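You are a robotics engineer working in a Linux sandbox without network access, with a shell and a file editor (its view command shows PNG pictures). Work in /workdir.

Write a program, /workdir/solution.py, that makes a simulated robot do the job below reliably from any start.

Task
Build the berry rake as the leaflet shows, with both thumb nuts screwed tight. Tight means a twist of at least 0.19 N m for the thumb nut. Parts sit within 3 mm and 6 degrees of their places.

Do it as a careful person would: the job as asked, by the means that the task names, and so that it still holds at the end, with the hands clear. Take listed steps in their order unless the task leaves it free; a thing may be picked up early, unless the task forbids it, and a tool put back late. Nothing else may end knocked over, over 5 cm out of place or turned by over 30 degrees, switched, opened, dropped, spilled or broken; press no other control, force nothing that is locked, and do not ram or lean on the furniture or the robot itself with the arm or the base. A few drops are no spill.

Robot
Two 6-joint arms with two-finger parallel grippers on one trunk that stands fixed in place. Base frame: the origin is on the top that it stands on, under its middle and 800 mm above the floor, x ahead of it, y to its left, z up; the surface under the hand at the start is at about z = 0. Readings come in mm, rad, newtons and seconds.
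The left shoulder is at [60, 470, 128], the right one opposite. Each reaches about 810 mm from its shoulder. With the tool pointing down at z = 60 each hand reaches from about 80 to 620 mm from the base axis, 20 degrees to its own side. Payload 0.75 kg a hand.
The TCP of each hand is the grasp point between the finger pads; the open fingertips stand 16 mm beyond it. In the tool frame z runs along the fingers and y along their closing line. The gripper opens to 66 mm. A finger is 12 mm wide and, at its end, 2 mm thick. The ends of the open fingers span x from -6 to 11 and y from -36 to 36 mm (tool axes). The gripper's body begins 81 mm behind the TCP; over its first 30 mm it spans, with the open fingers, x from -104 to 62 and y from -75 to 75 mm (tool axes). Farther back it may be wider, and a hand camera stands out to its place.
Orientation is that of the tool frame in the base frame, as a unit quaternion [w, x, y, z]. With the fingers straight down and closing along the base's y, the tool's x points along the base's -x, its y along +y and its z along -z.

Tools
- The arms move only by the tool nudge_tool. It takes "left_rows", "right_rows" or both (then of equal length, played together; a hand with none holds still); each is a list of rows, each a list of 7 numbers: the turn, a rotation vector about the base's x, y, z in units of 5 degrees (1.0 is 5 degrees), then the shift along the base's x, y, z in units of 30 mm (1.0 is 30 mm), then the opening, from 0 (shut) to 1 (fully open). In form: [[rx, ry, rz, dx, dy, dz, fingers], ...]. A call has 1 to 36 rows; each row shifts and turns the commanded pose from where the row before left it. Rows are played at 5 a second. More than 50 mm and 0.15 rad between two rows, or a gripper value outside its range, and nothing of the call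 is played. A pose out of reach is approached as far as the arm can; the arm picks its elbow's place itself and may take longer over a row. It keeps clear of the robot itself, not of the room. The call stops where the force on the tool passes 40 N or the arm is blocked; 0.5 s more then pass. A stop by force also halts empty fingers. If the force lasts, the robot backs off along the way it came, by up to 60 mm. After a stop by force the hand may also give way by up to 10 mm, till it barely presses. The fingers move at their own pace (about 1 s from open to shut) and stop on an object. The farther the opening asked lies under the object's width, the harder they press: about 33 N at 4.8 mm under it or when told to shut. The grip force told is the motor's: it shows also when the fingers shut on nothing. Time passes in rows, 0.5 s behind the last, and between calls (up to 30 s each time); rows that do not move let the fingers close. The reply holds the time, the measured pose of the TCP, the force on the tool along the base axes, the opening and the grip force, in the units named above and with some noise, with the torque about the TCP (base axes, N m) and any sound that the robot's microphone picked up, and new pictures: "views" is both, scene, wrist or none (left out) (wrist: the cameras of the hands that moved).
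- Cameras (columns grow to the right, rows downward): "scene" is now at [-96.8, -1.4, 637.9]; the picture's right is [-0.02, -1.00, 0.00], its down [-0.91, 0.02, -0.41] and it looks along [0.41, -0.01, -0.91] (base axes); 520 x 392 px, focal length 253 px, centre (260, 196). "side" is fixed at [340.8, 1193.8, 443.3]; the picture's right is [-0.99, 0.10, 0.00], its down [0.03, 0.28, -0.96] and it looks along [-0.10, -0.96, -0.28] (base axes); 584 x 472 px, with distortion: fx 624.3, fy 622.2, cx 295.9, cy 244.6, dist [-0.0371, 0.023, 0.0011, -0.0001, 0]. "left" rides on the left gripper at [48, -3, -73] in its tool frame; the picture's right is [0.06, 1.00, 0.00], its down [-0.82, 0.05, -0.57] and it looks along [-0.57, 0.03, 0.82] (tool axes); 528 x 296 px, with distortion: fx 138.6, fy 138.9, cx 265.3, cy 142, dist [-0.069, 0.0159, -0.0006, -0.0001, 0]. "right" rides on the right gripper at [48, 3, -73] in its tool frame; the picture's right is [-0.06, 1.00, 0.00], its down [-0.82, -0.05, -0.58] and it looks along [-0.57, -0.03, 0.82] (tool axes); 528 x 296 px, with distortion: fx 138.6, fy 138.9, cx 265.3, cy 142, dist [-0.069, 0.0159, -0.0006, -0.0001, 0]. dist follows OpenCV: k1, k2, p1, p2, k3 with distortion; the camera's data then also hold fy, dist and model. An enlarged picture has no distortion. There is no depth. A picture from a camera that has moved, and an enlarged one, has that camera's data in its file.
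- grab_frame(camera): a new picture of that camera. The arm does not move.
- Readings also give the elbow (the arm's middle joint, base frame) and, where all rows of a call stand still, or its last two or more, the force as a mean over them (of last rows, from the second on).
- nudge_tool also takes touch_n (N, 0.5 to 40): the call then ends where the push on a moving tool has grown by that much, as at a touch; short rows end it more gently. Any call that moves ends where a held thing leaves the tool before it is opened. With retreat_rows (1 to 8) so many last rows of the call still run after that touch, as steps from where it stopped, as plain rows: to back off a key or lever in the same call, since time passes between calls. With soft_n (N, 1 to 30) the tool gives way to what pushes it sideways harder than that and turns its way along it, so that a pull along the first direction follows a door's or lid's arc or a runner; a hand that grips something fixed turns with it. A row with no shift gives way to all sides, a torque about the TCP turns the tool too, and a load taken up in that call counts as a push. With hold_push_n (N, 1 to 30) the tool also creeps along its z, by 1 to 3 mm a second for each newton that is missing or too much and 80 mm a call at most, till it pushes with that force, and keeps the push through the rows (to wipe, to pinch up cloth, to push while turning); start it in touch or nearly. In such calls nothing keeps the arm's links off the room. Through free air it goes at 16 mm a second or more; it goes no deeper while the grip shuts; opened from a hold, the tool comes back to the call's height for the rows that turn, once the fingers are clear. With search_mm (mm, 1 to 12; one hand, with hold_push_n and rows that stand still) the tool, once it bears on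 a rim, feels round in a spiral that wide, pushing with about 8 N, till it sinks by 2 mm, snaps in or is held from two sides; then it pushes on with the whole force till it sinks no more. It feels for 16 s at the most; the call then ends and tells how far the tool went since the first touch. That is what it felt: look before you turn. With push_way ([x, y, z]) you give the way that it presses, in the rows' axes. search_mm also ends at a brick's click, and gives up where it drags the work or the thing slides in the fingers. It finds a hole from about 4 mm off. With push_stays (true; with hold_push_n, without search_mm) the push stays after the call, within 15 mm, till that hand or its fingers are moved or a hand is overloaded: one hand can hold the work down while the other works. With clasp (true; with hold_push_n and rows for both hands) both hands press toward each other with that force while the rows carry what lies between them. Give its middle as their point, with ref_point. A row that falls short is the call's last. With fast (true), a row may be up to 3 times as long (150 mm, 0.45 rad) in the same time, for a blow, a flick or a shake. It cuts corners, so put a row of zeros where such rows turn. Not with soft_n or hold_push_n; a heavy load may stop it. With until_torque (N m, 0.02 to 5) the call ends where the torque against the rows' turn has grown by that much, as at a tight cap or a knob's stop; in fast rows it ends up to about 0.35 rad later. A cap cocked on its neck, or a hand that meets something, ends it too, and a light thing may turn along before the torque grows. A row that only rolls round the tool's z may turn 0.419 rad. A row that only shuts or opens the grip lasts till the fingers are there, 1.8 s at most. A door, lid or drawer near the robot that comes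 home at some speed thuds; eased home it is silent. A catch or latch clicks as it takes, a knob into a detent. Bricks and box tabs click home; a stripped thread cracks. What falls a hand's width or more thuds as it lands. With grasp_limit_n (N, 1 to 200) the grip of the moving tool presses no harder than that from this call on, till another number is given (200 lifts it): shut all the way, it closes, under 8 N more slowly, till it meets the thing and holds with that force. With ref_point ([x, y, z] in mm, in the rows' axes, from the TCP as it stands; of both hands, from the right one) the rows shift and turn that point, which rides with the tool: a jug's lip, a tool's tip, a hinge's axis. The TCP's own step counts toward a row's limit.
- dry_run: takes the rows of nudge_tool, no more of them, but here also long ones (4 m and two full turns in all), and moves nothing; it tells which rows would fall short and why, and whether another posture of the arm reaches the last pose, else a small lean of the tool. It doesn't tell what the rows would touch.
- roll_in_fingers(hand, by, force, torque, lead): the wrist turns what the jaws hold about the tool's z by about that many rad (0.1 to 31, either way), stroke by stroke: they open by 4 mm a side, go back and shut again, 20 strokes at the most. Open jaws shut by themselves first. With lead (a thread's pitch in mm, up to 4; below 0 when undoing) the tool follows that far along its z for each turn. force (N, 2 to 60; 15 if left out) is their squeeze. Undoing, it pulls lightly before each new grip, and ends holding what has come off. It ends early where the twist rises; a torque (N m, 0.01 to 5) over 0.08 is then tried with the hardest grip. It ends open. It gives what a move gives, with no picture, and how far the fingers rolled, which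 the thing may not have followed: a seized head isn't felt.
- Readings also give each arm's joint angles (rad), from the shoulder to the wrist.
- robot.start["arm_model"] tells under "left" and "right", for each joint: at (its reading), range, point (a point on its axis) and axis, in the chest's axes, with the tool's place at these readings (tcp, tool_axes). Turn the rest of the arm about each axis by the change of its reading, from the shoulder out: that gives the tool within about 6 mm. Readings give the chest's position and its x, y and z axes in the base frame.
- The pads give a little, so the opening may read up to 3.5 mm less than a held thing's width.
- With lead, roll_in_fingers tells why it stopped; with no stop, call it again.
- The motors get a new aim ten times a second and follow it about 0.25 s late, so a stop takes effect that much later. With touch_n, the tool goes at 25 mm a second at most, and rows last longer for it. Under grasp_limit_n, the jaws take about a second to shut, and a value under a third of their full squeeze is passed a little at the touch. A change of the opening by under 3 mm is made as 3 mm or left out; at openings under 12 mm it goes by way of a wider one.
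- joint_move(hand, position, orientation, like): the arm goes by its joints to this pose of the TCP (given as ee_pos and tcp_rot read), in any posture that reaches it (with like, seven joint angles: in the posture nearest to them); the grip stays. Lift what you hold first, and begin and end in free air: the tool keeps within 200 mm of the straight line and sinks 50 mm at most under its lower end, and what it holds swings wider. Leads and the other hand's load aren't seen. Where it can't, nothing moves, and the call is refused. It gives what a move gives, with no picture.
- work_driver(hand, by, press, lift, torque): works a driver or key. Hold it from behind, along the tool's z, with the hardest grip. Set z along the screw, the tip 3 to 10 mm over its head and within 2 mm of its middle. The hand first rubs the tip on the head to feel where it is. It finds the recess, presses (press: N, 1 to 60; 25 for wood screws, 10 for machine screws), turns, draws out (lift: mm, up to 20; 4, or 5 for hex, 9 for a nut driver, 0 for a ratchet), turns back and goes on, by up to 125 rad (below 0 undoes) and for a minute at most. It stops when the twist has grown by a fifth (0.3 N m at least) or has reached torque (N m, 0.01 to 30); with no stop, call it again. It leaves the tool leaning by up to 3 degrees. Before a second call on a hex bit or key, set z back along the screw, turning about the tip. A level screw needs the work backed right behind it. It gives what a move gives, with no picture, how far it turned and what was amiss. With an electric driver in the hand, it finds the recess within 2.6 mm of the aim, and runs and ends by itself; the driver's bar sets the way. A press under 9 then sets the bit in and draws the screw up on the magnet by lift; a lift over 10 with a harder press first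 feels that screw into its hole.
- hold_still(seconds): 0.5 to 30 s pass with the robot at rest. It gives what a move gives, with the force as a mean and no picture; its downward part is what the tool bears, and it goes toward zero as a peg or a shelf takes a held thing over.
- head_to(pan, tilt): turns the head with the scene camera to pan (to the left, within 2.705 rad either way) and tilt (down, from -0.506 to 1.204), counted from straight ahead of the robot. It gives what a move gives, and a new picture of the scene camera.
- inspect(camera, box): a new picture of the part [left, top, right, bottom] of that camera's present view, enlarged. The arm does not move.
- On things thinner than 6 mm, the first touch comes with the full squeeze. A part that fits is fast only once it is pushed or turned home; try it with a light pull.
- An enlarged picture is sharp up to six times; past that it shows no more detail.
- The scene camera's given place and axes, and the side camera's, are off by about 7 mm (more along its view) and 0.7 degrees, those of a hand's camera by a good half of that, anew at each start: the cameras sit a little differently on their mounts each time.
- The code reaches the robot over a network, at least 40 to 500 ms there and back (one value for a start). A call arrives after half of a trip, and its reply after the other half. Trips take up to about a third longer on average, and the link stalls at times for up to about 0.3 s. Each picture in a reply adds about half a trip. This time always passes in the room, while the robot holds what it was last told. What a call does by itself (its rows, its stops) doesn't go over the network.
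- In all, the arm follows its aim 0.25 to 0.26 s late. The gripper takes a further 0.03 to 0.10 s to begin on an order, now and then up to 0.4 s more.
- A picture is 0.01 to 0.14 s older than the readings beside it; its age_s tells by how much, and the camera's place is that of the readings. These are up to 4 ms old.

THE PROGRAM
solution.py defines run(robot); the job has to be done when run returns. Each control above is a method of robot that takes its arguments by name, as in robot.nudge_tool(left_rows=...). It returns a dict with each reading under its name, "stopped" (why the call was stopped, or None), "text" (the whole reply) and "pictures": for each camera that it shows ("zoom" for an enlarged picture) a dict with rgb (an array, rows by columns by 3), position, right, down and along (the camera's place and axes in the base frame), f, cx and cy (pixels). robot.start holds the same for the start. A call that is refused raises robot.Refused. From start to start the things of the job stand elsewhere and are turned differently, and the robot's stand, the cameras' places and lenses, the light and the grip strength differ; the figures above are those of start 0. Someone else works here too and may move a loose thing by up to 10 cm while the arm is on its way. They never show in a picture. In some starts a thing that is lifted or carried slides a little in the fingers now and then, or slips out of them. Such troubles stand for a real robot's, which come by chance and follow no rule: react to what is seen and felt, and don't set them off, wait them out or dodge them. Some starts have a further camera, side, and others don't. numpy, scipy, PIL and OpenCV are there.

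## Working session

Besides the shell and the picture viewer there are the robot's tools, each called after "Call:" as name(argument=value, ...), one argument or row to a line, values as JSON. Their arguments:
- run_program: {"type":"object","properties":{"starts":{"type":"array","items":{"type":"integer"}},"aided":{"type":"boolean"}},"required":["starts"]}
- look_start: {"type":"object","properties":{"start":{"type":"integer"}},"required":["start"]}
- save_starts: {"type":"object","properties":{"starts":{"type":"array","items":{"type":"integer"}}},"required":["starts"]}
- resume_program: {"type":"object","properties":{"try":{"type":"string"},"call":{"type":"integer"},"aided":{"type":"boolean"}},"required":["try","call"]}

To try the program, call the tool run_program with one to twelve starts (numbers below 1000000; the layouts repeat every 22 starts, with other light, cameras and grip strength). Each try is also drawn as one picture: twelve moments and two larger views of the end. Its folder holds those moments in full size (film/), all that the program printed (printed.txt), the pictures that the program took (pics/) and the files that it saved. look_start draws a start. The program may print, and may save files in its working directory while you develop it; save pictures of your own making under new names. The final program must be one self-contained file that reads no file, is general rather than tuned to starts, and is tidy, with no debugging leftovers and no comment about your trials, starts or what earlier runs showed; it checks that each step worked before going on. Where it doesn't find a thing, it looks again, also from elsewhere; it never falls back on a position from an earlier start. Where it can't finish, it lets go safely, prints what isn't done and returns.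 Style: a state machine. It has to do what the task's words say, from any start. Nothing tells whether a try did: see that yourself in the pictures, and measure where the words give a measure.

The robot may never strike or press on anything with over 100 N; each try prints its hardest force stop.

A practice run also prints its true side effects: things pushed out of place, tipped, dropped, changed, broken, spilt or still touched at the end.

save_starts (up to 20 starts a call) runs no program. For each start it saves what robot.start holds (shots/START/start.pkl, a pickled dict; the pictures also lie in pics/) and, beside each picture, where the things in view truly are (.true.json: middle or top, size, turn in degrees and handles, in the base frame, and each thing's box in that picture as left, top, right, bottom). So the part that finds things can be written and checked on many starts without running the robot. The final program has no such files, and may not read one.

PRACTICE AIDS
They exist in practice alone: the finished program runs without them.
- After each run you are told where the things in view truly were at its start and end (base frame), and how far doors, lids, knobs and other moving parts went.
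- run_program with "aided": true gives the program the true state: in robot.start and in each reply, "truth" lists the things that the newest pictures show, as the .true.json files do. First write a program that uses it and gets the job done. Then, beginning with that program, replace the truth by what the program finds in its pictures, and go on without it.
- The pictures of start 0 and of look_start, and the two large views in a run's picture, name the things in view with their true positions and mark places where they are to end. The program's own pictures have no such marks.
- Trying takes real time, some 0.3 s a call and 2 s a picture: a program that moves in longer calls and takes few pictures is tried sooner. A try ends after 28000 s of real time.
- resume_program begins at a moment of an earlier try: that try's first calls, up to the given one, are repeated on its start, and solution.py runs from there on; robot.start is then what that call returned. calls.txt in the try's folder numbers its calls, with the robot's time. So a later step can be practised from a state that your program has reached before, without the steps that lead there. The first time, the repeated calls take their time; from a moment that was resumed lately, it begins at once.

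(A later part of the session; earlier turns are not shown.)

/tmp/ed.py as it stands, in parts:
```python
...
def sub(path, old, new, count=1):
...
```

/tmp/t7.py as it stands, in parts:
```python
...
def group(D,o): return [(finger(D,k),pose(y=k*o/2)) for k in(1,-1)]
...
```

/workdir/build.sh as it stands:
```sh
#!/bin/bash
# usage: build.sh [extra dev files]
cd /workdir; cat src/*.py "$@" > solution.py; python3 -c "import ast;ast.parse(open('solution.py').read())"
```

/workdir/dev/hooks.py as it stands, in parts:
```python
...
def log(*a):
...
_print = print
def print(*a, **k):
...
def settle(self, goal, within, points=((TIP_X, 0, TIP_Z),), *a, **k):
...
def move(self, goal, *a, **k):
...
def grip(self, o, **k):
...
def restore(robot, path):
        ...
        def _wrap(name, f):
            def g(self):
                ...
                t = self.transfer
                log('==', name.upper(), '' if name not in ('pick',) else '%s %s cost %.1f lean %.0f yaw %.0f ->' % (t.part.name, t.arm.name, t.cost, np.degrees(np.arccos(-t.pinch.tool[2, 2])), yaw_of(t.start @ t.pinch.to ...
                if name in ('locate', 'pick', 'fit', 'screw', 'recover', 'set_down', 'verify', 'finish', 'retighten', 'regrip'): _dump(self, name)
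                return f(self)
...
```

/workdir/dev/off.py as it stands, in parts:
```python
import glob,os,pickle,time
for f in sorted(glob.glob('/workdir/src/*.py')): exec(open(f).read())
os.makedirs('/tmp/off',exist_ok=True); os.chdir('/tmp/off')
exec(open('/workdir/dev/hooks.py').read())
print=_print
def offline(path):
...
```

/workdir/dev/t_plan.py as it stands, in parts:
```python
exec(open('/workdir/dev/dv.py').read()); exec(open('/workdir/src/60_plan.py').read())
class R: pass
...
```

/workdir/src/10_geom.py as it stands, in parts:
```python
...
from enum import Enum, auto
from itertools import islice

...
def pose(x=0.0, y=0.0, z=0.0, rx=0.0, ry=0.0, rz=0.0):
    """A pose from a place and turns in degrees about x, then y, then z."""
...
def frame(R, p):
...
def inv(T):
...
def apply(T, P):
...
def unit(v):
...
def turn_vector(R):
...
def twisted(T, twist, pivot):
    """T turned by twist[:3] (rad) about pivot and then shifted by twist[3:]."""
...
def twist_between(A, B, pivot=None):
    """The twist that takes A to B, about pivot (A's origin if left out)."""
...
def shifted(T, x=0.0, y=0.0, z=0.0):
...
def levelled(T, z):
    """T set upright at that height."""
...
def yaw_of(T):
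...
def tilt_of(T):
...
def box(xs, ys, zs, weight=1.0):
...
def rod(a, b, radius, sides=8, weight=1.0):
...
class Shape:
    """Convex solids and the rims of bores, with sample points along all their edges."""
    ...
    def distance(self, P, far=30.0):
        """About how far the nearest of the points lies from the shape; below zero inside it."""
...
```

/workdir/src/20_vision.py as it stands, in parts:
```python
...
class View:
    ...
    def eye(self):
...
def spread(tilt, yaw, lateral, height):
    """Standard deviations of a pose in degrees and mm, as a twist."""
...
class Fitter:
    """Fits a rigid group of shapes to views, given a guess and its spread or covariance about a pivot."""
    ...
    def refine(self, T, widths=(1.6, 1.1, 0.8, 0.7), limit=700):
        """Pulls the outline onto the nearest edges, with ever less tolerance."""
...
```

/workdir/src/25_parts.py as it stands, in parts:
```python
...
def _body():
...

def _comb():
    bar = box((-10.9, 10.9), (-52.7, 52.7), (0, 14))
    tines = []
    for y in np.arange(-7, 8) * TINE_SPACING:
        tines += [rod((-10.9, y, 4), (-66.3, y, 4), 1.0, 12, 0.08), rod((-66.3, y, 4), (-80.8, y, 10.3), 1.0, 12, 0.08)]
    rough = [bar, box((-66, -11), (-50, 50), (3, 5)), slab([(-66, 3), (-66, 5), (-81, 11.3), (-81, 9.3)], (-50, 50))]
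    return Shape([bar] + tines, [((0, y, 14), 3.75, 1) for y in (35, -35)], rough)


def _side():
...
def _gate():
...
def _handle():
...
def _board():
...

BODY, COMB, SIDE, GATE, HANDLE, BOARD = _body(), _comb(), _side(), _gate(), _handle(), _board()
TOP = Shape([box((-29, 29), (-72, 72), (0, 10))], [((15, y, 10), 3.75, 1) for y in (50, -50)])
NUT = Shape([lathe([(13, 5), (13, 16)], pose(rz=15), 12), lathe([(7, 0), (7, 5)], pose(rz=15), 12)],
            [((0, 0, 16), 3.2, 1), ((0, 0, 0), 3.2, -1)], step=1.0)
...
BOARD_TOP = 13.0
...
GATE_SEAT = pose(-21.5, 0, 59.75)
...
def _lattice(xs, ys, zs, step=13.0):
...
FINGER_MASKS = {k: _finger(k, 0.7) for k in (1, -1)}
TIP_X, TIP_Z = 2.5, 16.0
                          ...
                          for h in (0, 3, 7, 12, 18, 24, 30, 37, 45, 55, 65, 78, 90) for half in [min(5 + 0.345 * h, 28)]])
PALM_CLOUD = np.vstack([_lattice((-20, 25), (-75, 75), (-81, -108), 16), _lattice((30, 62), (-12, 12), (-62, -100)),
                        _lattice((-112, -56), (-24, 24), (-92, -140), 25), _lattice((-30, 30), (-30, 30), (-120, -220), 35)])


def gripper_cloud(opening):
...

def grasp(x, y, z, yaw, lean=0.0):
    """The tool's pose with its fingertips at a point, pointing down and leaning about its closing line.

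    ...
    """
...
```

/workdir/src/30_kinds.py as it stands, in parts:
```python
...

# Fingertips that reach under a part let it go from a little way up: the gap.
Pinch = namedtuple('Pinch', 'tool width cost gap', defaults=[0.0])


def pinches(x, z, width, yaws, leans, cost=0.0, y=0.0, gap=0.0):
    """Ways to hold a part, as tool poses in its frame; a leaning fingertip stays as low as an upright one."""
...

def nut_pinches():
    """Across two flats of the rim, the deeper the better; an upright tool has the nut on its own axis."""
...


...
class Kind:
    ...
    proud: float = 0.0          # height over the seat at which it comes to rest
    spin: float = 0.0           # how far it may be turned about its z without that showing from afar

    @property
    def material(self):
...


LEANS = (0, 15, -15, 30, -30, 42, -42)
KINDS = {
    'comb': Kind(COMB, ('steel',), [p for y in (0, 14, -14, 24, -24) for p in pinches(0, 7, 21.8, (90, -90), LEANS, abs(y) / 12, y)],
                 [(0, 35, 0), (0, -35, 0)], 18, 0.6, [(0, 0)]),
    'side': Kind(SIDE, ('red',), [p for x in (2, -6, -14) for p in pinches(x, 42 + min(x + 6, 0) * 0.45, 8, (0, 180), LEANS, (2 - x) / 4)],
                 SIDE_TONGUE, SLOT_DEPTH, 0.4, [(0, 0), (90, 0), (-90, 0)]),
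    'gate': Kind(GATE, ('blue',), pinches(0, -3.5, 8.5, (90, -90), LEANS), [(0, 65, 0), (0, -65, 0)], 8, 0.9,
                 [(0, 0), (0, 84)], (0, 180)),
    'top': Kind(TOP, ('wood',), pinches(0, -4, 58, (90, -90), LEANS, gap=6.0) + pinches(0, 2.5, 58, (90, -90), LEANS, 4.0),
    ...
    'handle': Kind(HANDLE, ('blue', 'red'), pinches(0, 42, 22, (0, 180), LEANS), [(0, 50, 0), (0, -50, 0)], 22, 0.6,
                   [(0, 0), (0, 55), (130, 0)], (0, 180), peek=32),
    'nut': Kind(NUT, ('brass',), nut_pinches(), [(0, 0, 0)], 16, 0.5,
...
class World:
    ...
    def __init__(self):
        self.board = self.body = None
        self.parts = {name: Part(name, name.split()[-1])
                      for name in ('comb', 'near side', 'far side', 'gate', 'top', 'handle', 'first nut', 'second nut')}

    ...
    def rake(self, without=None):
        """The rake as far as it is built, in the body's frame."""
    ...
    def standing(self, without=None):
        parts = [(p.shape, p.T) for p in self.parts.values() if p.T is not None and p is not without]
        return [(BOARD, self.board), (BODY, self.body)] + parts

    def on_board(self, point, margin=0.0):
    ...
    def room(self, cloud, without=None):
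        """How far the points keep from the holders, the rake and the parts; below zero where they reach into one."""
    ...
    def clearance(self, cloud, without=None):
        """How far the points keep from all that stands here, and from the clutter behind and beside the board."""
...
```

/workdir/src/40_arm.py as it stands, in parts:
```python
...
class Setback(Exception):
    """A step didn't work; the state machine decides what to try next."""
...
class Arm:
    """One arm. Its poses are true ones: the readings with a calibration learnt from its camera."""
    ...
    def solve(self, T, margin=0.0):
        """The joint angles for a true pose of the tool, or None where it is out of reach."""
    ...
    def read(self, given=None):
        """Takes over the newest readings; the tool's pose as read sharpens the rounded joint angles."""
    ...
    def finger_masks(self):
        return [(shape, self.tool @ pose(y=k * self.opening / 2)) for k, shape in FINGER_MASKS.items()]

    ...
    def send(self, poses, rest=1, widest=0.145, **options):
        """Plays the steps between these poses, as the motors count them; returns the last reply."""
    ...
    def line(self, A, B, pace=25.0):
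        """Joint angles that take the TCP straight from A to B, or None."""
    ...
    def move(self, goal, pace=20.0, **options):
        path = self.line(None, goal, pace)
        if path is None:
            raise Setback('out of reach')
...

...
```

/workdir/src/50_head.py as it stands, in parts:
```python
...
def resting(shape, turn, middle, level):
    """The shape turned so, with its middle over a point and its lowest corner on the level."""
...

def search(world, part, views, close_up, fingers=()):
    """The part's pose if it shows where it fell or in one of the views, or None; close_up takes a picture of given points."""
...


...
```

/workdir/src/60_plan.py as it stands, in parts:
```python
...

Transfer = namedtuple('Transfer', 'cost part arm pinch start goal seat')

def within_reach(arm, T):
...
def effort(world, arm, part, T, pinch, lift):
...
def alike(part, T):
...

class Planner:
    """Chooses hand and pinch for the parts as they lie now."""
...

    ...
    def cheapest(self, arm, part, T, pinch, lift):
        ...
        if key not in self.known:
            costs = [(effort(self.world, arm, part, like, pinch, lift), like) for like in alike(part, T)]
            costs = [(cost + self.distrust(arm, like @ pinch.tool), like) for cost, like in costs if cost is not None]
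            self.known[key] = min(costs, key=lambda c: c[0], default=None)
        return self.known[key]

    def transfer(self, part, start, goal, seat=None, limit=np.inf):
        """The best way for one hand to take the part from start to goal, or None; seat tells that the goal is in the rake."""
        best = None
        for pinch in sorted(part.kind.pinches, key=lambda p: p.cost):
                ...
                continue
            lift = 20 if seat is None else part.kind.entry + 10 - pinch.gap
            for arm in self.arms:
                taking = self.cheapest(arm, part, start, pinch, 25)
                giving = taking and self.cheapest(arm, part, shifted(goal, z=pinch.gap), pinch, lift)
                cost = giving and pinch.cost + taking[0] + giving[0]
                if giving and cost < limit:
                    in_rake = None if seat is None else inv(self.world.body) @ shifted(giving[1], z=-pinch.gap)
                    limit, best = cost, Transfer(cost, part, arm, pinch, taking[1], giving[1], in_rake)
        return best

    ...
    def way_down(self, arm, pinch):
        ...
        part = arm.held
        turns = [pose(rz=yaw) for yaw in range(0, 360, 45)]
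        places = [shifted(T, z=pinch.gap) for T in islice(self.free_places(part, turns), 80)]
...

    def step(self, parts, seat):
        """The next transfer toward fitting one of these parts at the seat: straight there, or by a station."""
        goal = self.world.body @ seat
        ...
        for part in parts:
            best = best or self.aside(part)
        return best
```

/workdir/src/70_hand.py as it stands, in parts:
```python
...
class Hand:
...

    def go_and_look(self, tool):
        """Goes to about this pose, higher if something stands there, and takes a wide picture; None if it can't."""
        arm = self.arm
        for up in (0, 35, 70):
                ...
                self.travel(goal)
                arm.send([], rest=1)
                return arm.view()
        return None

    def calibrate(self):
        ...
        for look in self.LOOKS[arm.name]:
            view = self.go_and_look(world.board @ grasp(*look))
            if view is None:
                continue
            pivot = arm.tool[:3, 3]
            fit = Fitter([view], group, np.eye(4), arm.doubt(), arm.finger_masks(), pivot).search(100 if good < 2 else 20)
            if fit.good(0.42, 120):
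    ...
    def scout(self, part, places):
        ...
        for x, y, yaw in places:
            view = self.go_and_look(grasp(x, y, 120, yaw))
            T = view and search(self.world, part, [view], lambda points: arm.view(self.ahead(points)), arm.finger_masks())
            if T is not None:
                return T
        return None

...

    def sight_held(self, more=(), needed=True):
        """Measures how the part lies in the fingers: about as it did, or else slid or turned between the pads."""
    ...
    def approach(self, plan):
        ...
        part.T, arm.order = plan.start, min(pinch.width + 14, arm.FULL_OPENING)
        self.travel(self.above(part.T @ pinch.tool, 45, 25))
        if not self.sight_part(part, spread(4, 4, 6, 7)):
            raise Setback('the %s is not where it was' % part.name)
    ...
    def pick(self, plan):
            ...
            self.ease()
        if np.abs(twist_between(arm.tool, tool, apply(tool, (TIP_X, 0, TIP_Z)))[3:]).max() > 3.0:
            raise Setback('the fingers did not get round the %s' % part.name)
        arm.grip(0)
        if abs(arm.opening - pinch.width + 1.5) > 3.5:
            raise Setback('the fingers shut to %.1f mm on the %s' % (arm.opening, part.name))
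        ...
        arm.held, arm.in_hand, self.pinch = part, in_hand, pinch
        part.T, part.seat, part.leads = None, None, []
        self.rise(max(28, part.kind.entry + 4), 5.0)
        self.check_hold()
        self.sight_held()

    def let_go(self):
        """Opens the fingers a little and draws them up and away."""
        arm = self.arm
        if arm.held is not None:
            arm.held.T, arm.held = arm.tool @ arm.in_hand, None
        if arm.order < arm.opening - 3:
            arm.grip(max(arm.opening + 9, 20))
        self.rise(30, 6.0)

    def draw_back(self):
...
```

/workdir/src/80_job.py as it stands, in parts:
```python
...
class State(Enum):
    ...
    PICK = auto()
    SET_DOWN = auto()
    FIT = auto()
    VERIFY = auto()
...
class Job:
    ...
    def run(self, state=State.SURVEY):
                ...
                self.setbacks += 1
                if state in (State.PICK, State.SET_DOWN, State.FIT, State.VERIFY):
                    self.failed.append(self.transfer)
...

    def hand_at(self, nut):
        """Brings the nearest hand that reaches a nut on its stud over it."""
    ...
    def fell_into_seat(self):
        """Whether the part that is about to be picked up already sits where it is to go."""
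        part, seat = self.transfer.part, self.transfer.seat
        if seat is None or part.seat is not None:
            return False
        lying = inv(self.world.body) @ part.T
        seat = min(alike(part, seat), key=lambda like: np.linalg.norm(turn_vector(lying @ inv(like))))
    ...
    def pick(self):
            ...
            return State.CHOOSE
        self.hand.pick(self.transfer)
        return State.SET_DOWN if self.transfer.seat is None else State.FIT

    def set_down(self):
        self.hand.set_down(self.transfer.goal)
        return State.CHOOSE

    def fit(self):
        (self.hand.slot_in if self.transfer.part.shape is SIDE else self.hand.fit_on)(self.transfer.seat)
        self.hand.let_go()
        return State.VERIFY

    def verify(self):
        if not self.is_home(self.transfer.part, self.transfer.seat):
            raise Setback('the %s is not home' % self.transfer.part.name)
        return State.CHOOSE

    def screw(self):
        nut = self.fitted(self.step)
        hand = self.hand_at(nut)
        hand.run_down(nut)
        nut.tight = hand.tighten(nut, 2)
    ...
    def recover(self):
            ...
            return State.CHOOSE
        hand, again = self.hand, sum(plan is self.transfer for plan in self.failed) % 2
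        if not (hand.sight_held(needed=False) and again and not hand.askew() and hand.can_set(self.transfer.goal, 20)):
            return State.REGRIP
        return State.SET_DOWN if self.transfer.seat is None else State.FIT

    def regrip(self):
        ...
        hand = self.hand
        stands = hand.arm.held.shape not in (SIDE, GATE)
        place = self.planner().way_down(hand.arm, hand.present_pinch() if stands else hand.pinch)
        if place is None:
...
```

```bash
cd /workdir && cat /tmp/ed.py && cat > /tmp/e1.py <<'E'
exec(open('/tmp/ed.py').read())
P='/workdir/src/'
# ---- parts
sub(P+'25_parts.py','def _comb():\n','def _comb(tine_weight):\n')
sub(P+'25_parts.py',"tines += [rod((-10.9, y, 4), (-66.3, y, 4), 1.0, 12, 0.08), rod((-66.3, y, 4), (-80.8, y, 10.3), 1.0, 12, 0.08)]",
 "tines += [rod((-66.3, y, 4), end, 1.0, 12, tine_weight) for end in ((-10.9, y, 4), (-80.8, y, 10.3))]")
sub(P+'25_parts.py',"[((0, y, 14), 3.75, 1) for y in (35, -35)], rough)","[((0, y, 7 + 7 * k), 3.75, k) for y in (35, -35) for k in (1, -1)], rough)")
sub(P+'25_parts.py',"_body(), _comb(), _side(), _gate(), _handle(), _board()\n","_body(), _comb(0.08), _side(), _gate(), _handle(), _board()\n# The comb's bar is the same either way up; only its tines tell.\nTINED_COMB, COMB_OVER = _comb(1.0), pose(z=14, rx=180)\n")
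# ---- kinds
sub(P+'30_kinds.py','''PALM_CLOUD = np.vstack([_lattice((-20, 25), (-75, 75), (-81, -108), 16), _lattice((30, 62), (-12, 12), (-62, -100)),
                        _lattice((-112, -56), (-24, 24), (-92, -140), 25), _lattice((-30, 30), (-30, 30), (-120, -220), 35)])
''','''# The rail, the camera, the housing behind and the wrist, each with the step of its lattice.
PALM_BOXES = ((((-20, 25), (-75, 75), (-81, -108)), 16), (((30, 62), (-12, 12), (-62, -100)), 13),
              (((-112, -56), (-24, 24), (-92, -140)), 25), (((-30, 30), (-30, 30), (-120, -220)), 35))
PALM = Shape([box(*spans, weight=0) for spans, _ in PALM_BOXES])
PALM_CLOUD = np.vstack([_lattice(*spans, step) for spans, step in PALM_BOXES])
''')
sub(P+'30_kinds.py','''def grasp(x, y, z, yaw''','''def gripper_shapes(tool, opening):
    """The two fingers and the palm, each with its pose."""
    return [(shape, tool @ pose(y=k * opening / 2)) for k, shape in FINGER_MASKS.items()] + [(PALM, tool)]


def grasp(x, y, z, yaw''')
sub(P+'30_kinds.py','''# Fingertips that reach under a part let it go from a little way up: the gap.
Pinch = namedtuple('Pinch', 'tool width cost gap', defaults=[0.0])
''','''# Fingertips that reach under a part let it go from a little way up: the gap. The lie is how the part is turned for the pinch.
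Pinch = namedtuple('Pinch', 'tool width cost gap lie', defaults=[0.0, np.eye(4)])
LEANS = (0, 15, -15, 30, -30, 42, -42)
''')
sub(P+'30_kinds.py','''def nut_pinches():''','''def lying(lie, ways):
    """Pinches that are given for a part turned so, in its own frame."""
    return [pinch._replace(tool=inv(lie) @ pinch.tool, lie=lie) for pinch in ways]


def comb_rescues():
    """On its back, the tines leave room only for a corner of the fingertip; on its spine, they pass between the fingers."""
    return [pinch for y in (0, 14, -14)
            for pinch in lying(COMB_OVER, pinches(0, 8.5, 21.8, (90, -90), (42, -42), abs(y) / 12, y))
            + lying(pose(ry=90), pinches(7, -3, 14, (90, -90), LEANS[:5], abs(y) / 12, y))]


def side_rescues():
    """From edge to edge, behind the place where the other hand takes it."""
    return [pinch for k in (1, -1) for x, y, width in ((36, 28, 56), (50, 28, 56), (63, 28, 56), (80, 33.1, 45.8))
            for pinch in lying(pose(rx=90 * k), pinches(x, -1.5, width, (0, 180), LEANS[:5], x / 20, -k * y))]


def gate_pinches():
    """A gate that lies is put in as it lay, and swings down when it is let go."""
    return [pinch for swing, x, z, width in ((0, 0, -3.5, 8.5), (25, 0, -3.5, 8.5), (50, 0, -2, 8.5), (84, -12.8, -2, 34.1))
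            for pinch in lying(pose(ry=swing), pinches(x, z, width, (90, -90), LEANS, swing / 5))]


def nut_pinches():''')
sub(P+'30_kinds.py','''    spin: float = 0.0           # how far it may be turned about its z without that showing from afar
''','''    spin: float = 0.0           # how far it may be turned about its z without that showing from afar
    rescues: list = ()          # pinches that lift it for the other hand when it has fallen over
''')
sub(P+'30_kinds.py','''LEANS = (0, 15, -15, 30, -30, 42, -42)
KINDS''','KINDS')
sub(P+'30_kinds.py',"18, 0.6, [(0, 0)]),","18, 0.6, [(0, 0), (0, 90)], rescues=comb_rescues()),")
sub(P+'30_kinds.py',"[(0, 0), (90, 0), (-90, 0)]),","[(0, 0), (90, 0), (-90, 0)], rescues=side_rescues()),")
sub(P+'30_kinds.py',"""pinches(0, -3.5, 8.5, (90, -90), LEANS), [(0, 65, 0), (0, -65, 0)], 8, 0.9,
                 [(0, 0), (0, 84)], (0, 180)),""","gate_pinches(), [(0, 65, 0), (0, -65, 0)], 8, 0.9, [(0, 0), (0, 55), (0, 84)], (0, 180)),")
sub(P+'30_kinds.py',"""[(0, 0), (0, 55), (130, 0)], (0, 180), peek=32),""","""[(0, 0), (0, 55), (138, 0)], (0, 180), peek=32,
                   rescues=[p for x in (32, -32) for p in lying(pose(rx=138), pinches(x, -41, 22, (0, 180), LEANS, y=-31.4))]),""")
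sub(P+'30_kinds.py',"""        self.board = self.body = None
""","""        self.board = self.body = None
        self.other_hand = []    # its shapes, while the hands are near each other
""")
sub(P+'30_kinds.py',"(BODY, self.body)] + parts\n","(BODY, self.body)] + parts + self.other_hand\n")
sub(P+'40_arm.py',"return [(shape, self.tool @ pose(y=k * self.opening / 2)) for k, shape in FINGER_MASKS.items()]","return gripper_shapes(self.tool, self.opening)[:2]")
# ---- finding
sub(P+'50_head.py','''def search(world, part, views''','''def other_way_up(view, T, hiding):
    """By how much the picture fits the tines better if the comb seen at T is turned over."""
    def match(guess):
        pivot = apply(guess, (0, 0, 7))
        bar = Fitter([view], COMB, guess, spread(3, 2, 2.5, 2.5), hiding, pivot).search(30, 4).T
        return Fitter([view], TINED_COMB, bar, spread(1.5, 1, 1, 1), hiding, pivot).refine(bar, (2.4, 1.6, 1.1, 0.8), 2000).match

    return match(T @ COMB_OVER) - match(T)


def search(world, part, views''')
# ---- planning
sub(P+'60_plan.py','''Transfer = namedtuple(''','''# The seat tells that the goal is in the rake; with no goal, the part is lifted for the other hand to take.
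Transfer = namedtuple(''')
sub(P+'60_plan.py','''class Planner:''','''def apart(held, pinch):
    """Whether a second gripper can come in to its pinch beside the one that holds the part."""
    first = (held.tool, held.width + 9)
    pairs = [pair for back in (0, 25, 55) for pair in permutations([first, (pinch.tool @ pose(z=-back), pinch.width + 10)])]
    return all(shape.distance(apply(inv(T) @ tool, gripper_cloud(opening))) > 7
               for (tool, opening), other in pairs for shape, T in gripper_shapes(*other))


class Planner:''')
sub(P+'60_plan.py','''            costs = [(effort(self.world, arm, part, like, pinch, lift), like) for like in alike(part, T)]
            costs = [(cost + self.distrust(arm, like @ pinch.tool), like) for cost, like in costs if cost is not None]
''','''            costs = [(effort(self.world, arm, part, like, pinch, lift), like) for like in alike(part, T)]
            costs = [(cost + self.distrust(arm, like @ pinch.tool) + 2 * (n > 0 and part.shape is not NUT), like)
                     for n, (cost, like) in enumerate(costs) if cost is not None]
''')
sub(P+'60_plan.py','''    def transfer(self, part, start, goal, seat=None, limit=np.inf):
        """The best way for one hand to take the part from start to goal, or None; seat tells that the goal is in the rake."""
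''','''    def delivery(self, arm, part, pinch, goal, seat):
        """The effort of setting the part down at the goal, with its pose there and that pose in the rake; or None."""
        lift = 20 if seat is None else part.kind.entry + 10 - pinch.gap
        found = self.cheapest(arm, part, shifted(goal @ pinch.lie, z=pinch.gap), pinch, lift)
        return found and (*found, None if seat is None else inv(self.world.body) @ shifted(found[1], z=-pinch.gap))

    def transfer(self, part, start, goal, seat=None, limit=np.inf):
        """The best way for one hand to take the part from start to goal, or None."""
''')
sub(P+'60_plan.py','''            lift = 20 if seat is None else part.kind.entry + 10 - pinch.gap
            for arm in self.arms:
                taking = self.cheapest(arm, part, start, pinch, 25)
                giving = taking and self.cheapest(arm, part, shifted(goal, z=pinch.gap), pinch, lift)
                cost = giving and pinch.cost + taking[0] + giving[0]
                if giving and cost < limit:
                    in_rake = None if seat is None else inv(self.world.body) @ shifted(giving[1], z=-pinch.gap)
                    limit, best = cost, Transfer(cost, part, arm, pinch, taking[1], giving[1], in_rake)
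''','''            for arm in self.arms:
                taking = self.cheapest(arm, part, start, pinch, 25)
                giving = taking and self.delivery(arm, part, pinch, goal, seat)
                cost = giving and pinch.cost + taking[0] + giving[0]
                if giving and cost < limit:
                    limit, best = cost, Transfer(cost, part, arm, pinch, taking[1], *giving[1:])
''')
sub(P+'60_plan.py',"turns = [pose(rz=yaw) for yaw in range(0, 360, 45)]","turns = [pose(rz=yaw) @ pinch.lie for yaw in range(0, 360, 45)]")
sub(P+'60_plan.py','''    def step(self, parts, seat):
        """The next transfer toward fitting one of these parts at the seat: straight there, or by a station."""''','''    def meeting_place(self, part, giver, held, taker, pinch):
        """A pose of the part in the air at which both hands reach their pinches, each from its own side; or None."""
        a, b = held.tool[:3, 2], pinch.tool[:3, 2]
        up, across = unit(-a - b), unit(a - b)
        fork = frame(np.c_[np.cross(across, up), across, up], (held.tool + pinch.tool)[:3, 3] / 2)
        tools = ((giver, held.tool), (taker, pinch.tool), (giver, held.tool @ pose(z=-50)), (taker, pinch.tool @ pose(z=-55)))
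        cloud = np.vstack([part.shape.cloud] + [apply(tool, gripper_cloud(Arm.FULL_OPENING)) for _, tool in tools[:2]])
        for z, x, yaw, tilt in product((160, 200, 250, 300), (220, 170), (0, 35, -35), (0, 15, -15)):
            T = pose(x, 0, z, rx=tilt, rz=yaw + 90 * (1 + giver.side)) @ inv(fork)
            postures = (arm.solve(T @ tool, 15.0) for arm, tool in tools)
            if all(q is not None and q[4] > 0.42 and abs(q[3]) < 1.7 and abs(q[5]) < 2.8 for q in postures):
                if self.world.clearance(apply(T, cloud), part) > 27:
                    return T
        return None

    def take_over(self, part, giver, held, seat):
        """The best transfer by which the other hand takes the part from the giver to its seat or to a station; or None."""
        taker = next(arm for arm in self.arms if arm is not giver)
        goals = [(0, self.world.body @ seat, seat)]
        goals += [(self.DETOUR, *station) for station in self.stations(part, [pose(rz=yaw) for yaw in (0, 90, -90)])]
        options = [(pinch.cost + extra + giving[0], pinch, giving) for pinch in part.kind.pinches if apart(held, pinch)
                   for extra, goal, in_rake in goals for giving in [self.delivery(taker, part, pinch, goal, in_rake)] if giving]
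        tried = set()
        for cost, pinch, giving in sorted(options, key=lambda option: option[0]):
            if id(pinch) not in tried and len(tried) < 8:
                tried.add(id(pinch))
                place = self.meeting_place(part, giver, held, taker, pinch)
                if place is not None:
                    return Transfer(cost + place[2, 3] / 40, part, taker, pinch, place, *giving[1:])
        return None

    def rescue(self, part, seat):
        """The best way to lift a part that has fallen over so that the other hand can take it; or None."""
        takings = [(pinch.cost + taking[0], arm, pinch, taking[1]) for pinch in part.kind.rescues for arm in self.arms
                   for taking in [self.cheapest(arm, part, part.T, pinch, 25)] if taking]
        limit, best = np.inf, None
        for cost, arm, pinch, start in sorted(takings, key=lambda taking: taking[0]):
            second = cost + 4 < limit and self.take_over(part, arm, pinch, seat)
            if second and cost + second.cost < limit:
                limit, best = cost + second.cost, Transfer(cost + second.cost, part, arm, pinch, start, None, None)
        return best

    def step(self, parts, seat):
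        """The next transfer toward fitting one of these parts at the seat: straight there, by a station or by the other hand."""''')
sub(P+'60_plan.py',"best = best or self.aside(part)\n","best = best or self.aside(part) or self.rescue(part, seat)\n")
sub(P+'10_geom.py',"from itertools import islice","from itertools import islice, permutations, product")
# ---- hand
sub(P+'70_hand.py','''    def sight_held(self, more=()''','''    def lies_overturned(self, comb, tool):
        """Looks steeply down on the comb, from a pose near this one: whether it lies the other way up than was thought."""
        looks = [grasp(*apply(comb.T, (0, 0, 7)) + (0, 0, 45), yaw_of(comb.T) + yaw, lean) for lean in (0, -15, -30, -42) for yaw in (90, -90)]
        look = min((T for T in looks if self.arm.solve(T) is not None), key=lambda T: np.linalg.norm(turn_vector(T @ inv(tool))), default=tool)
        lead = 0.0
        for up in (0, 20, -8):
            if abs(lead) < 0.08 and self.go_over(shifted(look, z=up)):
                view = self.view_of(COMB, comb.T, 19)
                if self.sight_part(comb, spread(4, 4, 6, 7), view):
                    lead += other_way_up(view, comb.T, self.arm.finger_masks() + self.world.standing(comb))
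        return lead > 0.04

    def sight_held(self, more=()''')
sub(P+'70_hand.py','''    def go_and_look(self, tool):
        """Goes to about this pose, higher if something stands there, and takes a wide picture; None if it can't."""
''','''    def go_over(self, tool):
        """Goes to about this pose, higher if something stands there; False if it can't."""
''')
sub(P+'70_hand.py','''                arm.send([], rest=1)
                return arm.view()
        return None
''','''                arm.send([], rest=1)
                return True
        return False
''')
sub(P+'70_hand.py','''            view = self.go_and_look(world.board @ grasp(*look))
            if view is None:
                continue
            pivot = arm.tool[:3, 3]
''','''            if not self.go_over(world.board @ grasp(*look)):
                continue
            view = arm.view()
            pivot = arm.tool[:3, 3]
''')
sub(P+'70_hand.py','''            view = self.go_and_look(grasp(x, y, 120, yaw))
            T = view and search(self.world, part, [view], lambda points: arm.view(self.ahead(points)), arm.finger_masks())
            if T is not None:
                return T
''','''            if self.go_over(grasp(x, y, 120, yaw)):
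                T = search(self.world, part, [arm.view()], lambda points: arm.view(self.ahead(points)), arm.finger_masks())
                if T is not None:
                    return T
''')
sub(P+'70_hand.py','''        self.travel(self.above(part.T @ pinch.tool, 45, 25))
''','''        if part.shape is COMB and abs(part.T[2, 2]) > 0.7 and self.lies_overturned(part, part.T @ pinch.tool):
            part.T = part.T @ COMB_OVER
            return False
        self.travel(self.above(part.T @ pinch.tool, 45, 25))
''')
sub(P+'70_hand.py','''        if np.abs(twist_between(arm.tool, tool, apply(tool, (TIP_X, 0, TIP_Z)))[3:]).max() > 3.0:
            raise Setback('the fingers did not get round the %s' % part.name)
        arm.grip(0)
''','''        self.close_on(part, pinch)
        part.T = None
        self.rise(max(28, part.kind.entry + 4), 5.0)
        self.check_hold()
        self.sight_held()

    def close_on(self, part, pinch):
        """Shuts the fingers that are round the part; for the thin edge of a gate that lies flat, they first touch the ground."""
        arm, tool = self.arm, part.T @ pinch.tool
        if np.abs(twist_between(arm.tool, tool, apply(tool, (TIP_X, 0, TIP_Z)))[3:]).max() > 3.0:
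            raise Setback('the fingers did not get round the %s' % part.name)
        if part.shape is GATE and pinch.width > 30:
            self.sink(4.0, 3.0, 2.0, 5.0)
            self.ease()
        arm.grip(0)
''')
sub(P+'70_hand.py','''        part.T, part.seat, part.leads = None, None, []
        self.rise(max(28, part.kind.entry + 4), 5.0)
        self.check_hold()
        self.sight_held()

    def let_go(self):
        """Opens the fingers a little and draws them up and away."""
        arm = self.arm
        if arm.held is not None:
            arm.held.T, arm.held = arm.tool @ arm.in_hand, None
        if arm.order < arm.opening - 3:
            arm.grip(max(arm.opening + 9, 20))
        self.rise(30, 6.0)
''','''        part.seat, part.leads = None, []

    def hold_up(self, place):
        arm = self.arm
        self.travel(place @ inv(arm.in_hand))
        self.sight_held()
        arm.held.T = arm.tool @ arm.in_hand

    def take_over(self, part, pinch):
        """Takes hold of the part that the other hand holds up."""
        arm = self.arm
        arm.order = pinch.width + 14
        self.travel(part.T @ pinch.tool @ pose(z=-55))
        for back, sigma in ((25, spread(4, 4, 6, 6)), (12, spread(1.5, 1.5, 1.5, 1.5))):
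            if not self.sight_part(part, sigma):
                raise Setback('the %s does not show in the other hand' % part.name)
            arm.settle(part.T @ pinch.tool @ pose(z=-back), (1.5, 1.5, 1.5))
        arm.settle(part.T @ pinch.tool, (1, 1, 1), tries=8)
        self.close_on(part, pinch)

    def back_away(self):
        """Leaves a part to the other hand: opens, draws back the way the fingers point and goes to rest."""
        self.open_up()
        if not self.parked():
            self.arm.move(within_reach(self.arm, self.arm.tool @ pose(z=-50)), 6.0)
            self.park()

    def open_up(self):
        arm = self.arm
        if arm.held is not None:
            arm.held.T, arm.held = arm.tool @ arm.in_hand, None
        if arm.order < arm.opening - 3:
            arm.grip(max(arm.opening + 9, 20))

    def let_go(self):
        self.open_up()
        self.rise(30, 6.0)
''')
sub(P+'40_arm.py',"        path = self.line(None, goal, pace)\n","        path = None if goal is None else self.line(None, goal, pace)\n")
# ---- job
sub(P+'80_job.py',"    SET_DOWN = auto()\n","    HAND_OVER = auto()\n    SET_DOWN = auto()\n")
sub(P+'80_job.py',"(State.PICK, State.SET_DOWN, State.FIT, State.VERIFY)","(State.PICK, State.HAND_OVER, State.SET_DOWN, State.FIT, State.VERIFY)")
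sub(P+'80_job.py','''    def hand_at(self, nut):''','''    def onward(self):
        """The state that takes the held part on."""
        if self.transfer.goal is None:
            return State.HAND_OVER
        return State.SET_DOWN if self.transfer.seat is None else State.FIT

    def beside(self, other, action):
        """Does something with one hand while the other one counts as standing in the room."""
        self.world.other_hand = gripper_shapes(other.arm.tool, other.arm.opening)
        try:
            action()
        finally:
            self.world.other_hand = []

    def hand_at(self, nut):''')
sub(P+'80_job.py','''        self.hand.pick(self.transfer)
        return State.SET_DOWN if self.transfer.seat is None else State.FIT
''','''        self.hand.pick(self.transfer)
        return self.onward()

    def hand_over(self):
        """Rights a part that had fallen over by passing it to the other hand."""
        giver, part = self.hand, self.transfer.part
        plan = self.planner().take_over(part, giver.arm, giver.present_pinch(), self.step.seat)
        if plan is None:
            return State.REGRIP
        taker = spare = self.hands[plan.arm.name]
        giver.hold_up(plan.start)
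        try:
            self.beside(giver, lambda: taker.take_over(part, plan.pinch))
            self.transfer, spare = plan, giver
        finally:
            self.beside(self.hand, spare.back_away)
            part.T = None
        taker.check_hold()
        taker.sight_held()
        return self.onward()
''')
sub(P+'80_job.py','''        if not self.is_home(self.transfer.part, self.transfer.seat):
''','''        if not self.is_home(self.transfer.part, self.transfer.seat @ inv(self.transfer.pinch.lie) if self.transfer.part.shape is not GATE else levelled(self.transfer.seat, GATE_SEAT[2, 3])):
''')
sub(P+'80_job.py','''        if not self.is_home(self.transfer.part, self.transfer.seat @ inv(self.transfer.pinch.lie) if self.transfer.part.shape is not GATE else levelled(self.transfer.seat, GATE_SEAT[2, 3])):
            raise Setback('the %s is not home' % self.transfer.part.name)
''','''        part, seat = self.transfer.part, self.transfer.seat
        if not self.is_home(part, levelled(seat, seat[2, 3])):
            raise Setback('the %s is not home' % part.name)
''')
sub(P+'80_job.py','''        hand, again = self.hand, sum(plan is self.transfer for plan in self.failed) % 2
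        if not (hand.sight_held(needed=False) and again and not hand.askew() and hand.can_set(self.transfer.goal, 20)):
            return State.REGRIP
        return State.SET_DOWN if self.transfer.seat is None else State.FIT
''','''        hand, goal, again = self.hand, self.transfer.goal, sum(plan is self.transfer for plan in self.failed) % 2
        if hand.sight_held(needed=False) and again and not hand.askew() and (goal is None or hand.can_set(goal, 20)):
            return self.onward()
        return State.REGRIP
''')
sub(P+'80_job.py',"stands = hand.arm.held.shape not in (SIDE, GATE)\n","stands = hand.arm.held.shape not in (SIDE, GATE) or tilt_of(hand.pinch.lie) > 1\n")
sub('/workdir/dev/hooks.py',"+ str(t.goal[:3, 3]))","+ str(t.goal if t.goal is None else t.goal[:3, 3]) + ' tilt %.0f' % tilt_of(t.start))")
sub('/workdir/dev/hooks.py',"'retighten', 'regrip')","'retighten', 'regrip', 'hand_over')")
open('/workdir/dev/hooks.py','a').write('''_owu = other_way_up
def other_way_up(*a):
    r = _owu(*a); log('  other way up %.2f' % r); return r
_mp = Planner.take_over
def _take_over(self, part, giver, held, seat):
    r = _mp(self, part, giver, held, seat)
    if sys._getframe(1).f_code.co_name == 'hand_over': log('  take over', r and (r.arm.name, round(r.cost, 1), r.start[:3, 3].round(0), apply(r.pinch.tool, (TIP_X, 0, TIP_Z)).round(0), r.pinch.tool[:3, 2].round(2), giver.solve(r.start @ held.tool), r.arm.solve(r.start @ r.pinch.tool), r.seat is not None))
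    return r
Planner.take_over = _take_over
''')
E
python3 /tmp/e1.py && ./build.sh dev/hooks.py
cat > dev/resc.py <<'E'
exec(open('/workdir/dev/off.py').read())
import re,sys
rng=np.random.default_rng(int(sys.argv[1]) if len(sys.argv)>1 else 0)
for run in ('031_start80','031_start74','031_start76'):
    L=open(f'/workdir/runs/{run}/log.txt').read()
    for name,lie,near in (('comb',COMB_OVER,(-60,170)),('comb',pose(ry=90),(-60,170)),('near side',pose(rx=90),(-25,240)),('near side',pose(rx=-90),(-25,240)),('gate',pose(ry=84),(-40,-210)),('handle',pose(rx=138),(-20,-290))):
        n=int(re.search(r'\[(\d+) \d+\] == PICK '+name,L).group(1))
        job=offline(f'/workdir/runs/{run}/state_{n}.pkl'); w=job.world; part=w.parts[name]
        for k in ('first nut','second nut'): w.parts[k].T=None
        yaw=rng.uniform(0,360) if name!='near side' else -90+rng.normal()*10
        part.T=resting(part.shape,pose(rz=yaw)@lie,apply(w.board,(*near,0)),BOARD_TOP)
        t=time.time(); pl=job.planner(); p=pl.step([part],job.step.seat); t=time.time()-t
        s='%s %s yaw %.0f room %.0f t %.1f: '%(run[4:],name,yaw,w.room(apply(part.T,part.shape.cloud),part),t)
        if p is None: print(s,None); continue
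        s+='%s cost %.1f '%(p.arm.name,p.cost)
        if p.goal is None:
            r=pl.take_over(part,p.arm,p.pinch,job.step.seat)
            s+='angle %.0f air %s q %s %s seat %s'%(np.degrees(np.arccos(p.pinch.tool[:3,2]@r.pinch.tool[:3,2])),r.start[:3,3].round(0),p.arm.solve(r.start@p.pinch.tool)[3:].round(1),r.arm.solve(r.start@r.pinch.tool)[3:].round(1),r.seat is not None)
        print(s,flush=True)
E
timeout 560 python3 dev/resc.py
```

```text
import re
def sub(path, old, new, count=1):
    s=open(path).read()
    assert s.count(old)>=1, (path, old)
    assert count!=1 or s.count(old)==1, ('many', path, old)
    open(path,'w').write(s.replace(old,new))
start80 comb yaw 229 room 12 t 0.4:  None
start80 comb yaw 97 room 25 t 0.4:  None
start80 near side yaw -84 room 7 t 0.1:  None
start80 near side yaw -89 room 14 t 0.1:  None
start80 gate yaw 293 room 9 t 0.0:  None
start80 handle yaw 329 room 1 t 1.1:  None
start74 comb yaw 218 room 13 t 0.6:  None
start74 comb yaw 263 room 25 t 0.6:  None
start74 near side yaw -97 room 14 t 0.0:  None
start74 near side yaw -103 room 14 t 0.0:  None
start74 gate yaw 294 room 9 t 0.0:  None
start74 handle yaw 1 room 2 t 0.7:  None
start76 comb yaw 309 room 9 t 0.1:  None
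start76 comb yaw 12 room 30 t 0.1:  None
start76 near side yaw -102 room 14 t 0.0:  None
start76 near side yaw -97 room 14 t 0.1:  None
start76 gate yaw 311 room 12 t 0.0:  None
start76 handle yaw 195 room 12 t 0.3:  NoneTraceback (most recent call last):
  File "/tmp/e1.py", line 10, in <module>
    sub(P+'30_kinds.py','''PALM_CLOUD = np.vstack([_lattice((-20, 25), (-75, 75), (-81, -108), 16), _lattice((30, 62), (-12, 12), (-62, -100)),
    ~~~^^^^^^^^^^^^^^^^^^^^^^^^^^^^^^^^^^^^^^^^^^^^^^^^^^^^^^^^^^^^^^^^^^^^^^^^^^^^^^^^^^^^^^^^^^^^^^^^^^^^^^^^^^^^^^^^^^^^^^^^^^^^^^^^^^^^^^^^
                            _lattice((-112, -56), (-24, 24), (-92, -140), 25), _lattice((-30, 30), (-30, 30), (-120, -220), 35)])
                            ^^^^^^^^^^^^^^^^^^^^^^^^^^^^^^^^^^^^^^^^^^^^^^^^^^^^^^^^^^^^^^^^^^^^^^^^^^^^^^^^^^^^^^^^^^^^^^^^^^^^^
    ...<4 lines>...
    PALM_CLOUD = np.vstack([_lattice(*spans, step) for spans, step in PALM_BOXES])
    ^^^^^^^^^^^^^^^^^^^^^^^^^^^^^^^^^^^^^^^^^^^^^^^^^^^^^^^^^^^^^^^^^^^^^^^^^^^^^^
    ''')
    ^^^^
  File "<string>", line 4, in sub
AssertionError: ('/workdir/src/30_kinds.py', 'PALM_CLOUD = np.vstack([_lattice((-20, 25), (-75, 75), (-81, -108), 16), _lattice((30, 62), (-12, 12), (-62, -100)),\n                        _lattice((-112, -56), (-24, 24), (-92, -140), 25), _lattice((-30, 30), (-30, 30), (-120, -220), 35)])\n')
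```

```bash
cd /workdir && cp old/src_031/*.py src/ && cat > /tmp/ed.py <<'E'
import re,glob
def sub(path, old, new, count=1):
    if old not in open(path).read() and '/src/' in path:
        c=[f for f in glob.glob('/workdir/src/*.py') if old in open(f).read()]
        assert len(c)==1,(path,old,c); path=c[0]
    s=open(path).read()
    assert s.count(old)>=1, (path, old)
    assert count!=1 or s.count(old)==1, ('many', path, old)
    open(path,'w').write(s.replace(old,new))
E
python3 /tmp/e1.py 2>&1 | tail -3 | cut -c1-300 && ./build.sh dev/hooks.py; timeout 560 python3 dev/resc.py
```

```text
start80 comb yaw 229 room 12 t 8.0: left cost 11.3 angle 138 air [215.   7. 204.] q [-0.8  0.5  1.1] [ 1.6  1.4 -2.2] seat True
start80 comb yaw 97 room 25 t 2.7: left cost 7.4 angle 90 air [220.   6. 145.] q [ 0.7  0.5 -2.4] [0.8 0.6 0.8] seat True
start80 near side yaw -84 room 7 t 1.1: left cost 10.6 angle 90 air [176.  27. 123.] q [0.8 0.6 0.5] [0.7 0.5 0.7] seat True
start80 near side yaw -89 room 14 t 1.2: left cost 9.4 angle 90 air [213.  11. 132.] q [ 0.5  1.1 -2.8] [-1.5  0.5  0.3] seat True
start80 gate yaw 293 room 9 t 0.2: right cost 20.6 
start80 handle yaw 329 room 1 t 4.3: right cost 12.7 angle 130 air [190. -39. 196.] q [ 1.7  0.6 -2.7] [ 1.6  0.5 -2.8] seat True
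start74 comb yaw 218 room 13 t 19.6: left cost 10.2 angle 138 air [225.   7. 159.] q [ 1.6  1.4 -2.3] [-1.3  0.4  1.4] seat True
start74 comb yaw 263 room 25 t 5.8: left cost 7.4 angle 90 air [220.   6. 145.] q [ 0.6  0.5 -2.5] [0.6 0.6 0.8] seat True
start74 near side yaw -97 room 14 t 1.1: left cost 9.2 angle 90 air [192.  25. 124.] q [0.7 0.6 0.5] [0.5 0.5 0.7] seat True
start74 near side yaw -103 room 14 t 1.1: left cost 9.2 angle 90 air [248.  25. 124.] q [ 0.6  0.5 -2.5] [ 0.6  0.6 -2.6] seat True
start74 gate yaw 294 room 9 t 0.1: right cost 20.6 
start74 handle yaw 1 room 2 t 2.3: right cost 13.8 angle 138 air [208. -50. 152.] q [-1.2  0.5 -0.2] [1.6 1.4 2.4] seat False
start76 comb yaw 309 room 9 t 2.7: right cost 19.2 angle 138 air [176.  -9. 161.] q [ 1.6  1.3 -2.2] [-1.2  0.5 -1.6] seat False
start76 comb yaw 12 room 30 t 4.0: left cost 7.8 angle 90 air [220.   6. 145.] q [0.7 0.5 0.5] [ 0.7  0.5 -2.7] seat True
start76 near side yaw -102 room 14 t 1.2: left cost 10.9 angle 90 air [195.  22. 128.] q [ 0.8  0.5 -2.4] [ 0.6  0.6 -2.4] seat True
start76 near side yaw -97 room 14 t 1.2: left cost 11.0 angle 90 air [245.  22. 128.] q [0.7 0.4 0.3] [0.7 0.6 0.6] seat True
start76 gate yaw 311 room 12 t 0.2: right cost 20.6 
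start76 handle yaw 195 room 12 t 4.0: right cost 14.3 angle 138 air [228. -40. 169.] q [ 1.5  1.4 -0.5] [-0.9  0.5 -0.5] seat False
```

```bash
cd /workdir && cat > dev/drop.py <<'E'


# ======== DEV: deliberate drops, stop early
STOP_AT = 6; DROPS = {}; RESUME = None
_choose = Job.choose
def choose(self):
    s = _choose(self)
    if self.number >= STOP_AT: self.park(); _print('reached step', self.number); return State.END
    return s
Job.choose = choose
_onward = Job.onward
def onward(self):
    part, arm = self.transfer.part, self.hand.arm
    if DROPS.get(part.name) and self.transfer.goal is not None:
        DROPS[part.name] -= 1
        up = RNG.uniform(5, 55); a = RNG.uniform(0, 6.28); d = RNG.uniform(2, 12); tilt = RNG.normal(size=3) * (8, 8, 5)
        self.hand.rise(up, 15.0)
        goal = within_reach(arm, twisted(arm.tool, np.r_[np.radians(tilt), d * np.cos(a), d * np.sin(a), 0], arm.tool[:3, 3]))
        if goal is not None: arm.move(goal, 15.0)
        log('PRINT DROP', part.name, 'h %.0f' % self.hand.lowest(arm.tool), tilt.round(0))
        arm.grip(arm.opening + 22); arm.send([], rest=4); arm.grip(0)
        self.hand.check_hold()
    return _onward(self)
Job.onward = onward
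def run(robot):
    global RNG
    RNG = np.random.default_rng(int(abs(robot.start.get('left_ee_pos', [1])[0]) * 10))
    if RESUME:
        job, state = restore(robot, RESUME)
        return job.run(state)
    Job(robot).run()
E
cat > dev/x.py <<'E'
STOP_AT = 1; RESUME = '/workdir/runs/031_start73/state_100.pkl'
E
./build.sh dev/hooks.py dev/drop.py dev/x.py; sed -n 99,101p runs/031_start73/calls.txt | cut -c1-100
```

```text
99 136.3 s inspect
100 139.4 s nudge_tool
101 141.6 s nudge_tool
```

Call:
resume_program(
  try="031_start73",
  call=100,
)

```text
start 73: the program ran to its end; ended at 309 s after 106 calls; force stops 0; side effects: none; picture: runs/032_start73/film.png
truly, at the start (base frame, mm): steel comb middle [245.0, 39.0, 20.0], turned 10.0 degrees; red side middle [383.0, 85.0, 41.0], turned -90.0 degrees; red side middle [328.0, 85.0, 41.0], turned -90.0 degrees; blue gate middle [223.0, -305.0, 30.0], turned -90.0 degrees; top board middle [363.0, -327.0, 28.0], turned -90.0 degrees; rake handle middle [346.0, -455.0, 42.0], turned 0.0 degrees; thumb nut middle [154.0, 89.0, 8.0], turned 137.0 degrees; thumb nut middle [283.0, 171.0, 21.0], turned -5.0 degrees; rake body middle [330.0, -155.0, 62.0], turned -90.0 degrees; berry rake leaflet middle [525.0, -255.0, 133.0], turned -90.0 degrees; pouch top middle [519.0, 243.0, 127.0]; rake parts board middle [298.0, -155.0, 15.0], turned -90.0 degrees; mycorrhizae pouch middle [459.0, 278.0, 54.0], turned -121.0 degrees; worm castings sack middle [643.0, 129.0, 106.0], turned -125.0 degrees; small spray bottle trigger middle [280.0, -614.0, 180.0], turned to -0.0 degrees (shut 0.0, open 20.0); small spray bottle middle [270.0, -585.0, 112.0], turned 110.0 degrees
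truly, at the end (base frame, mm): steel comb middle [252.0, -156.0, 30.0], turned -90.0 degrees; red side middle [383.0, 85.0, 41.0], turned -90.0 degrees; red side middle [328.0, 85.0, 41.0], turned -90.0 degrees; blue gate middle [223.0, -305.0, 30.0], turned -90.0 degrees; top board middle [363.0, -327.0, 28.0], turned -90.0 degrees; rake handle middle [346.0, -455.0, 42.0], turned 0.0 degrees; thumb nut middle [154.0, 89.0, 8.0], turned 137.0 degrees; thumb nut middle [283.0, 171.0, 21.0], turned -5.0 degrees; small spray bottle trigger middle [280.0, -614.0, 180.0], turned to -0.0 degrees (shut 0.0, open 20.0); small spray bottle middle [270.0, -585.0, 112.0], turned 110.0 degrees; potting scoop middle [229.0, 423.0, 21.0], turned -93.0 degrees; ball of twine middle [331.0, 440.0, 35.0], turned -93.0 degrees; plant label middle [328.0, 535.0, 1.0], turned -90.0 degrees; measuring jug middle [475.0, 540.0, 73.0], turned 0.0 degrees; mycorrhizae pouch middle [459.0, 278.0, 54.0], turned -121.0 degrees; pouch top middle [519.0, 243.0, 127.0]
truly, parts that move: small spray bottle trigger turns from 0 (shut) to 20 (open) degrees: -0 at the start, -0 to -0 on the way, -0 at the end
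reached step 1
```

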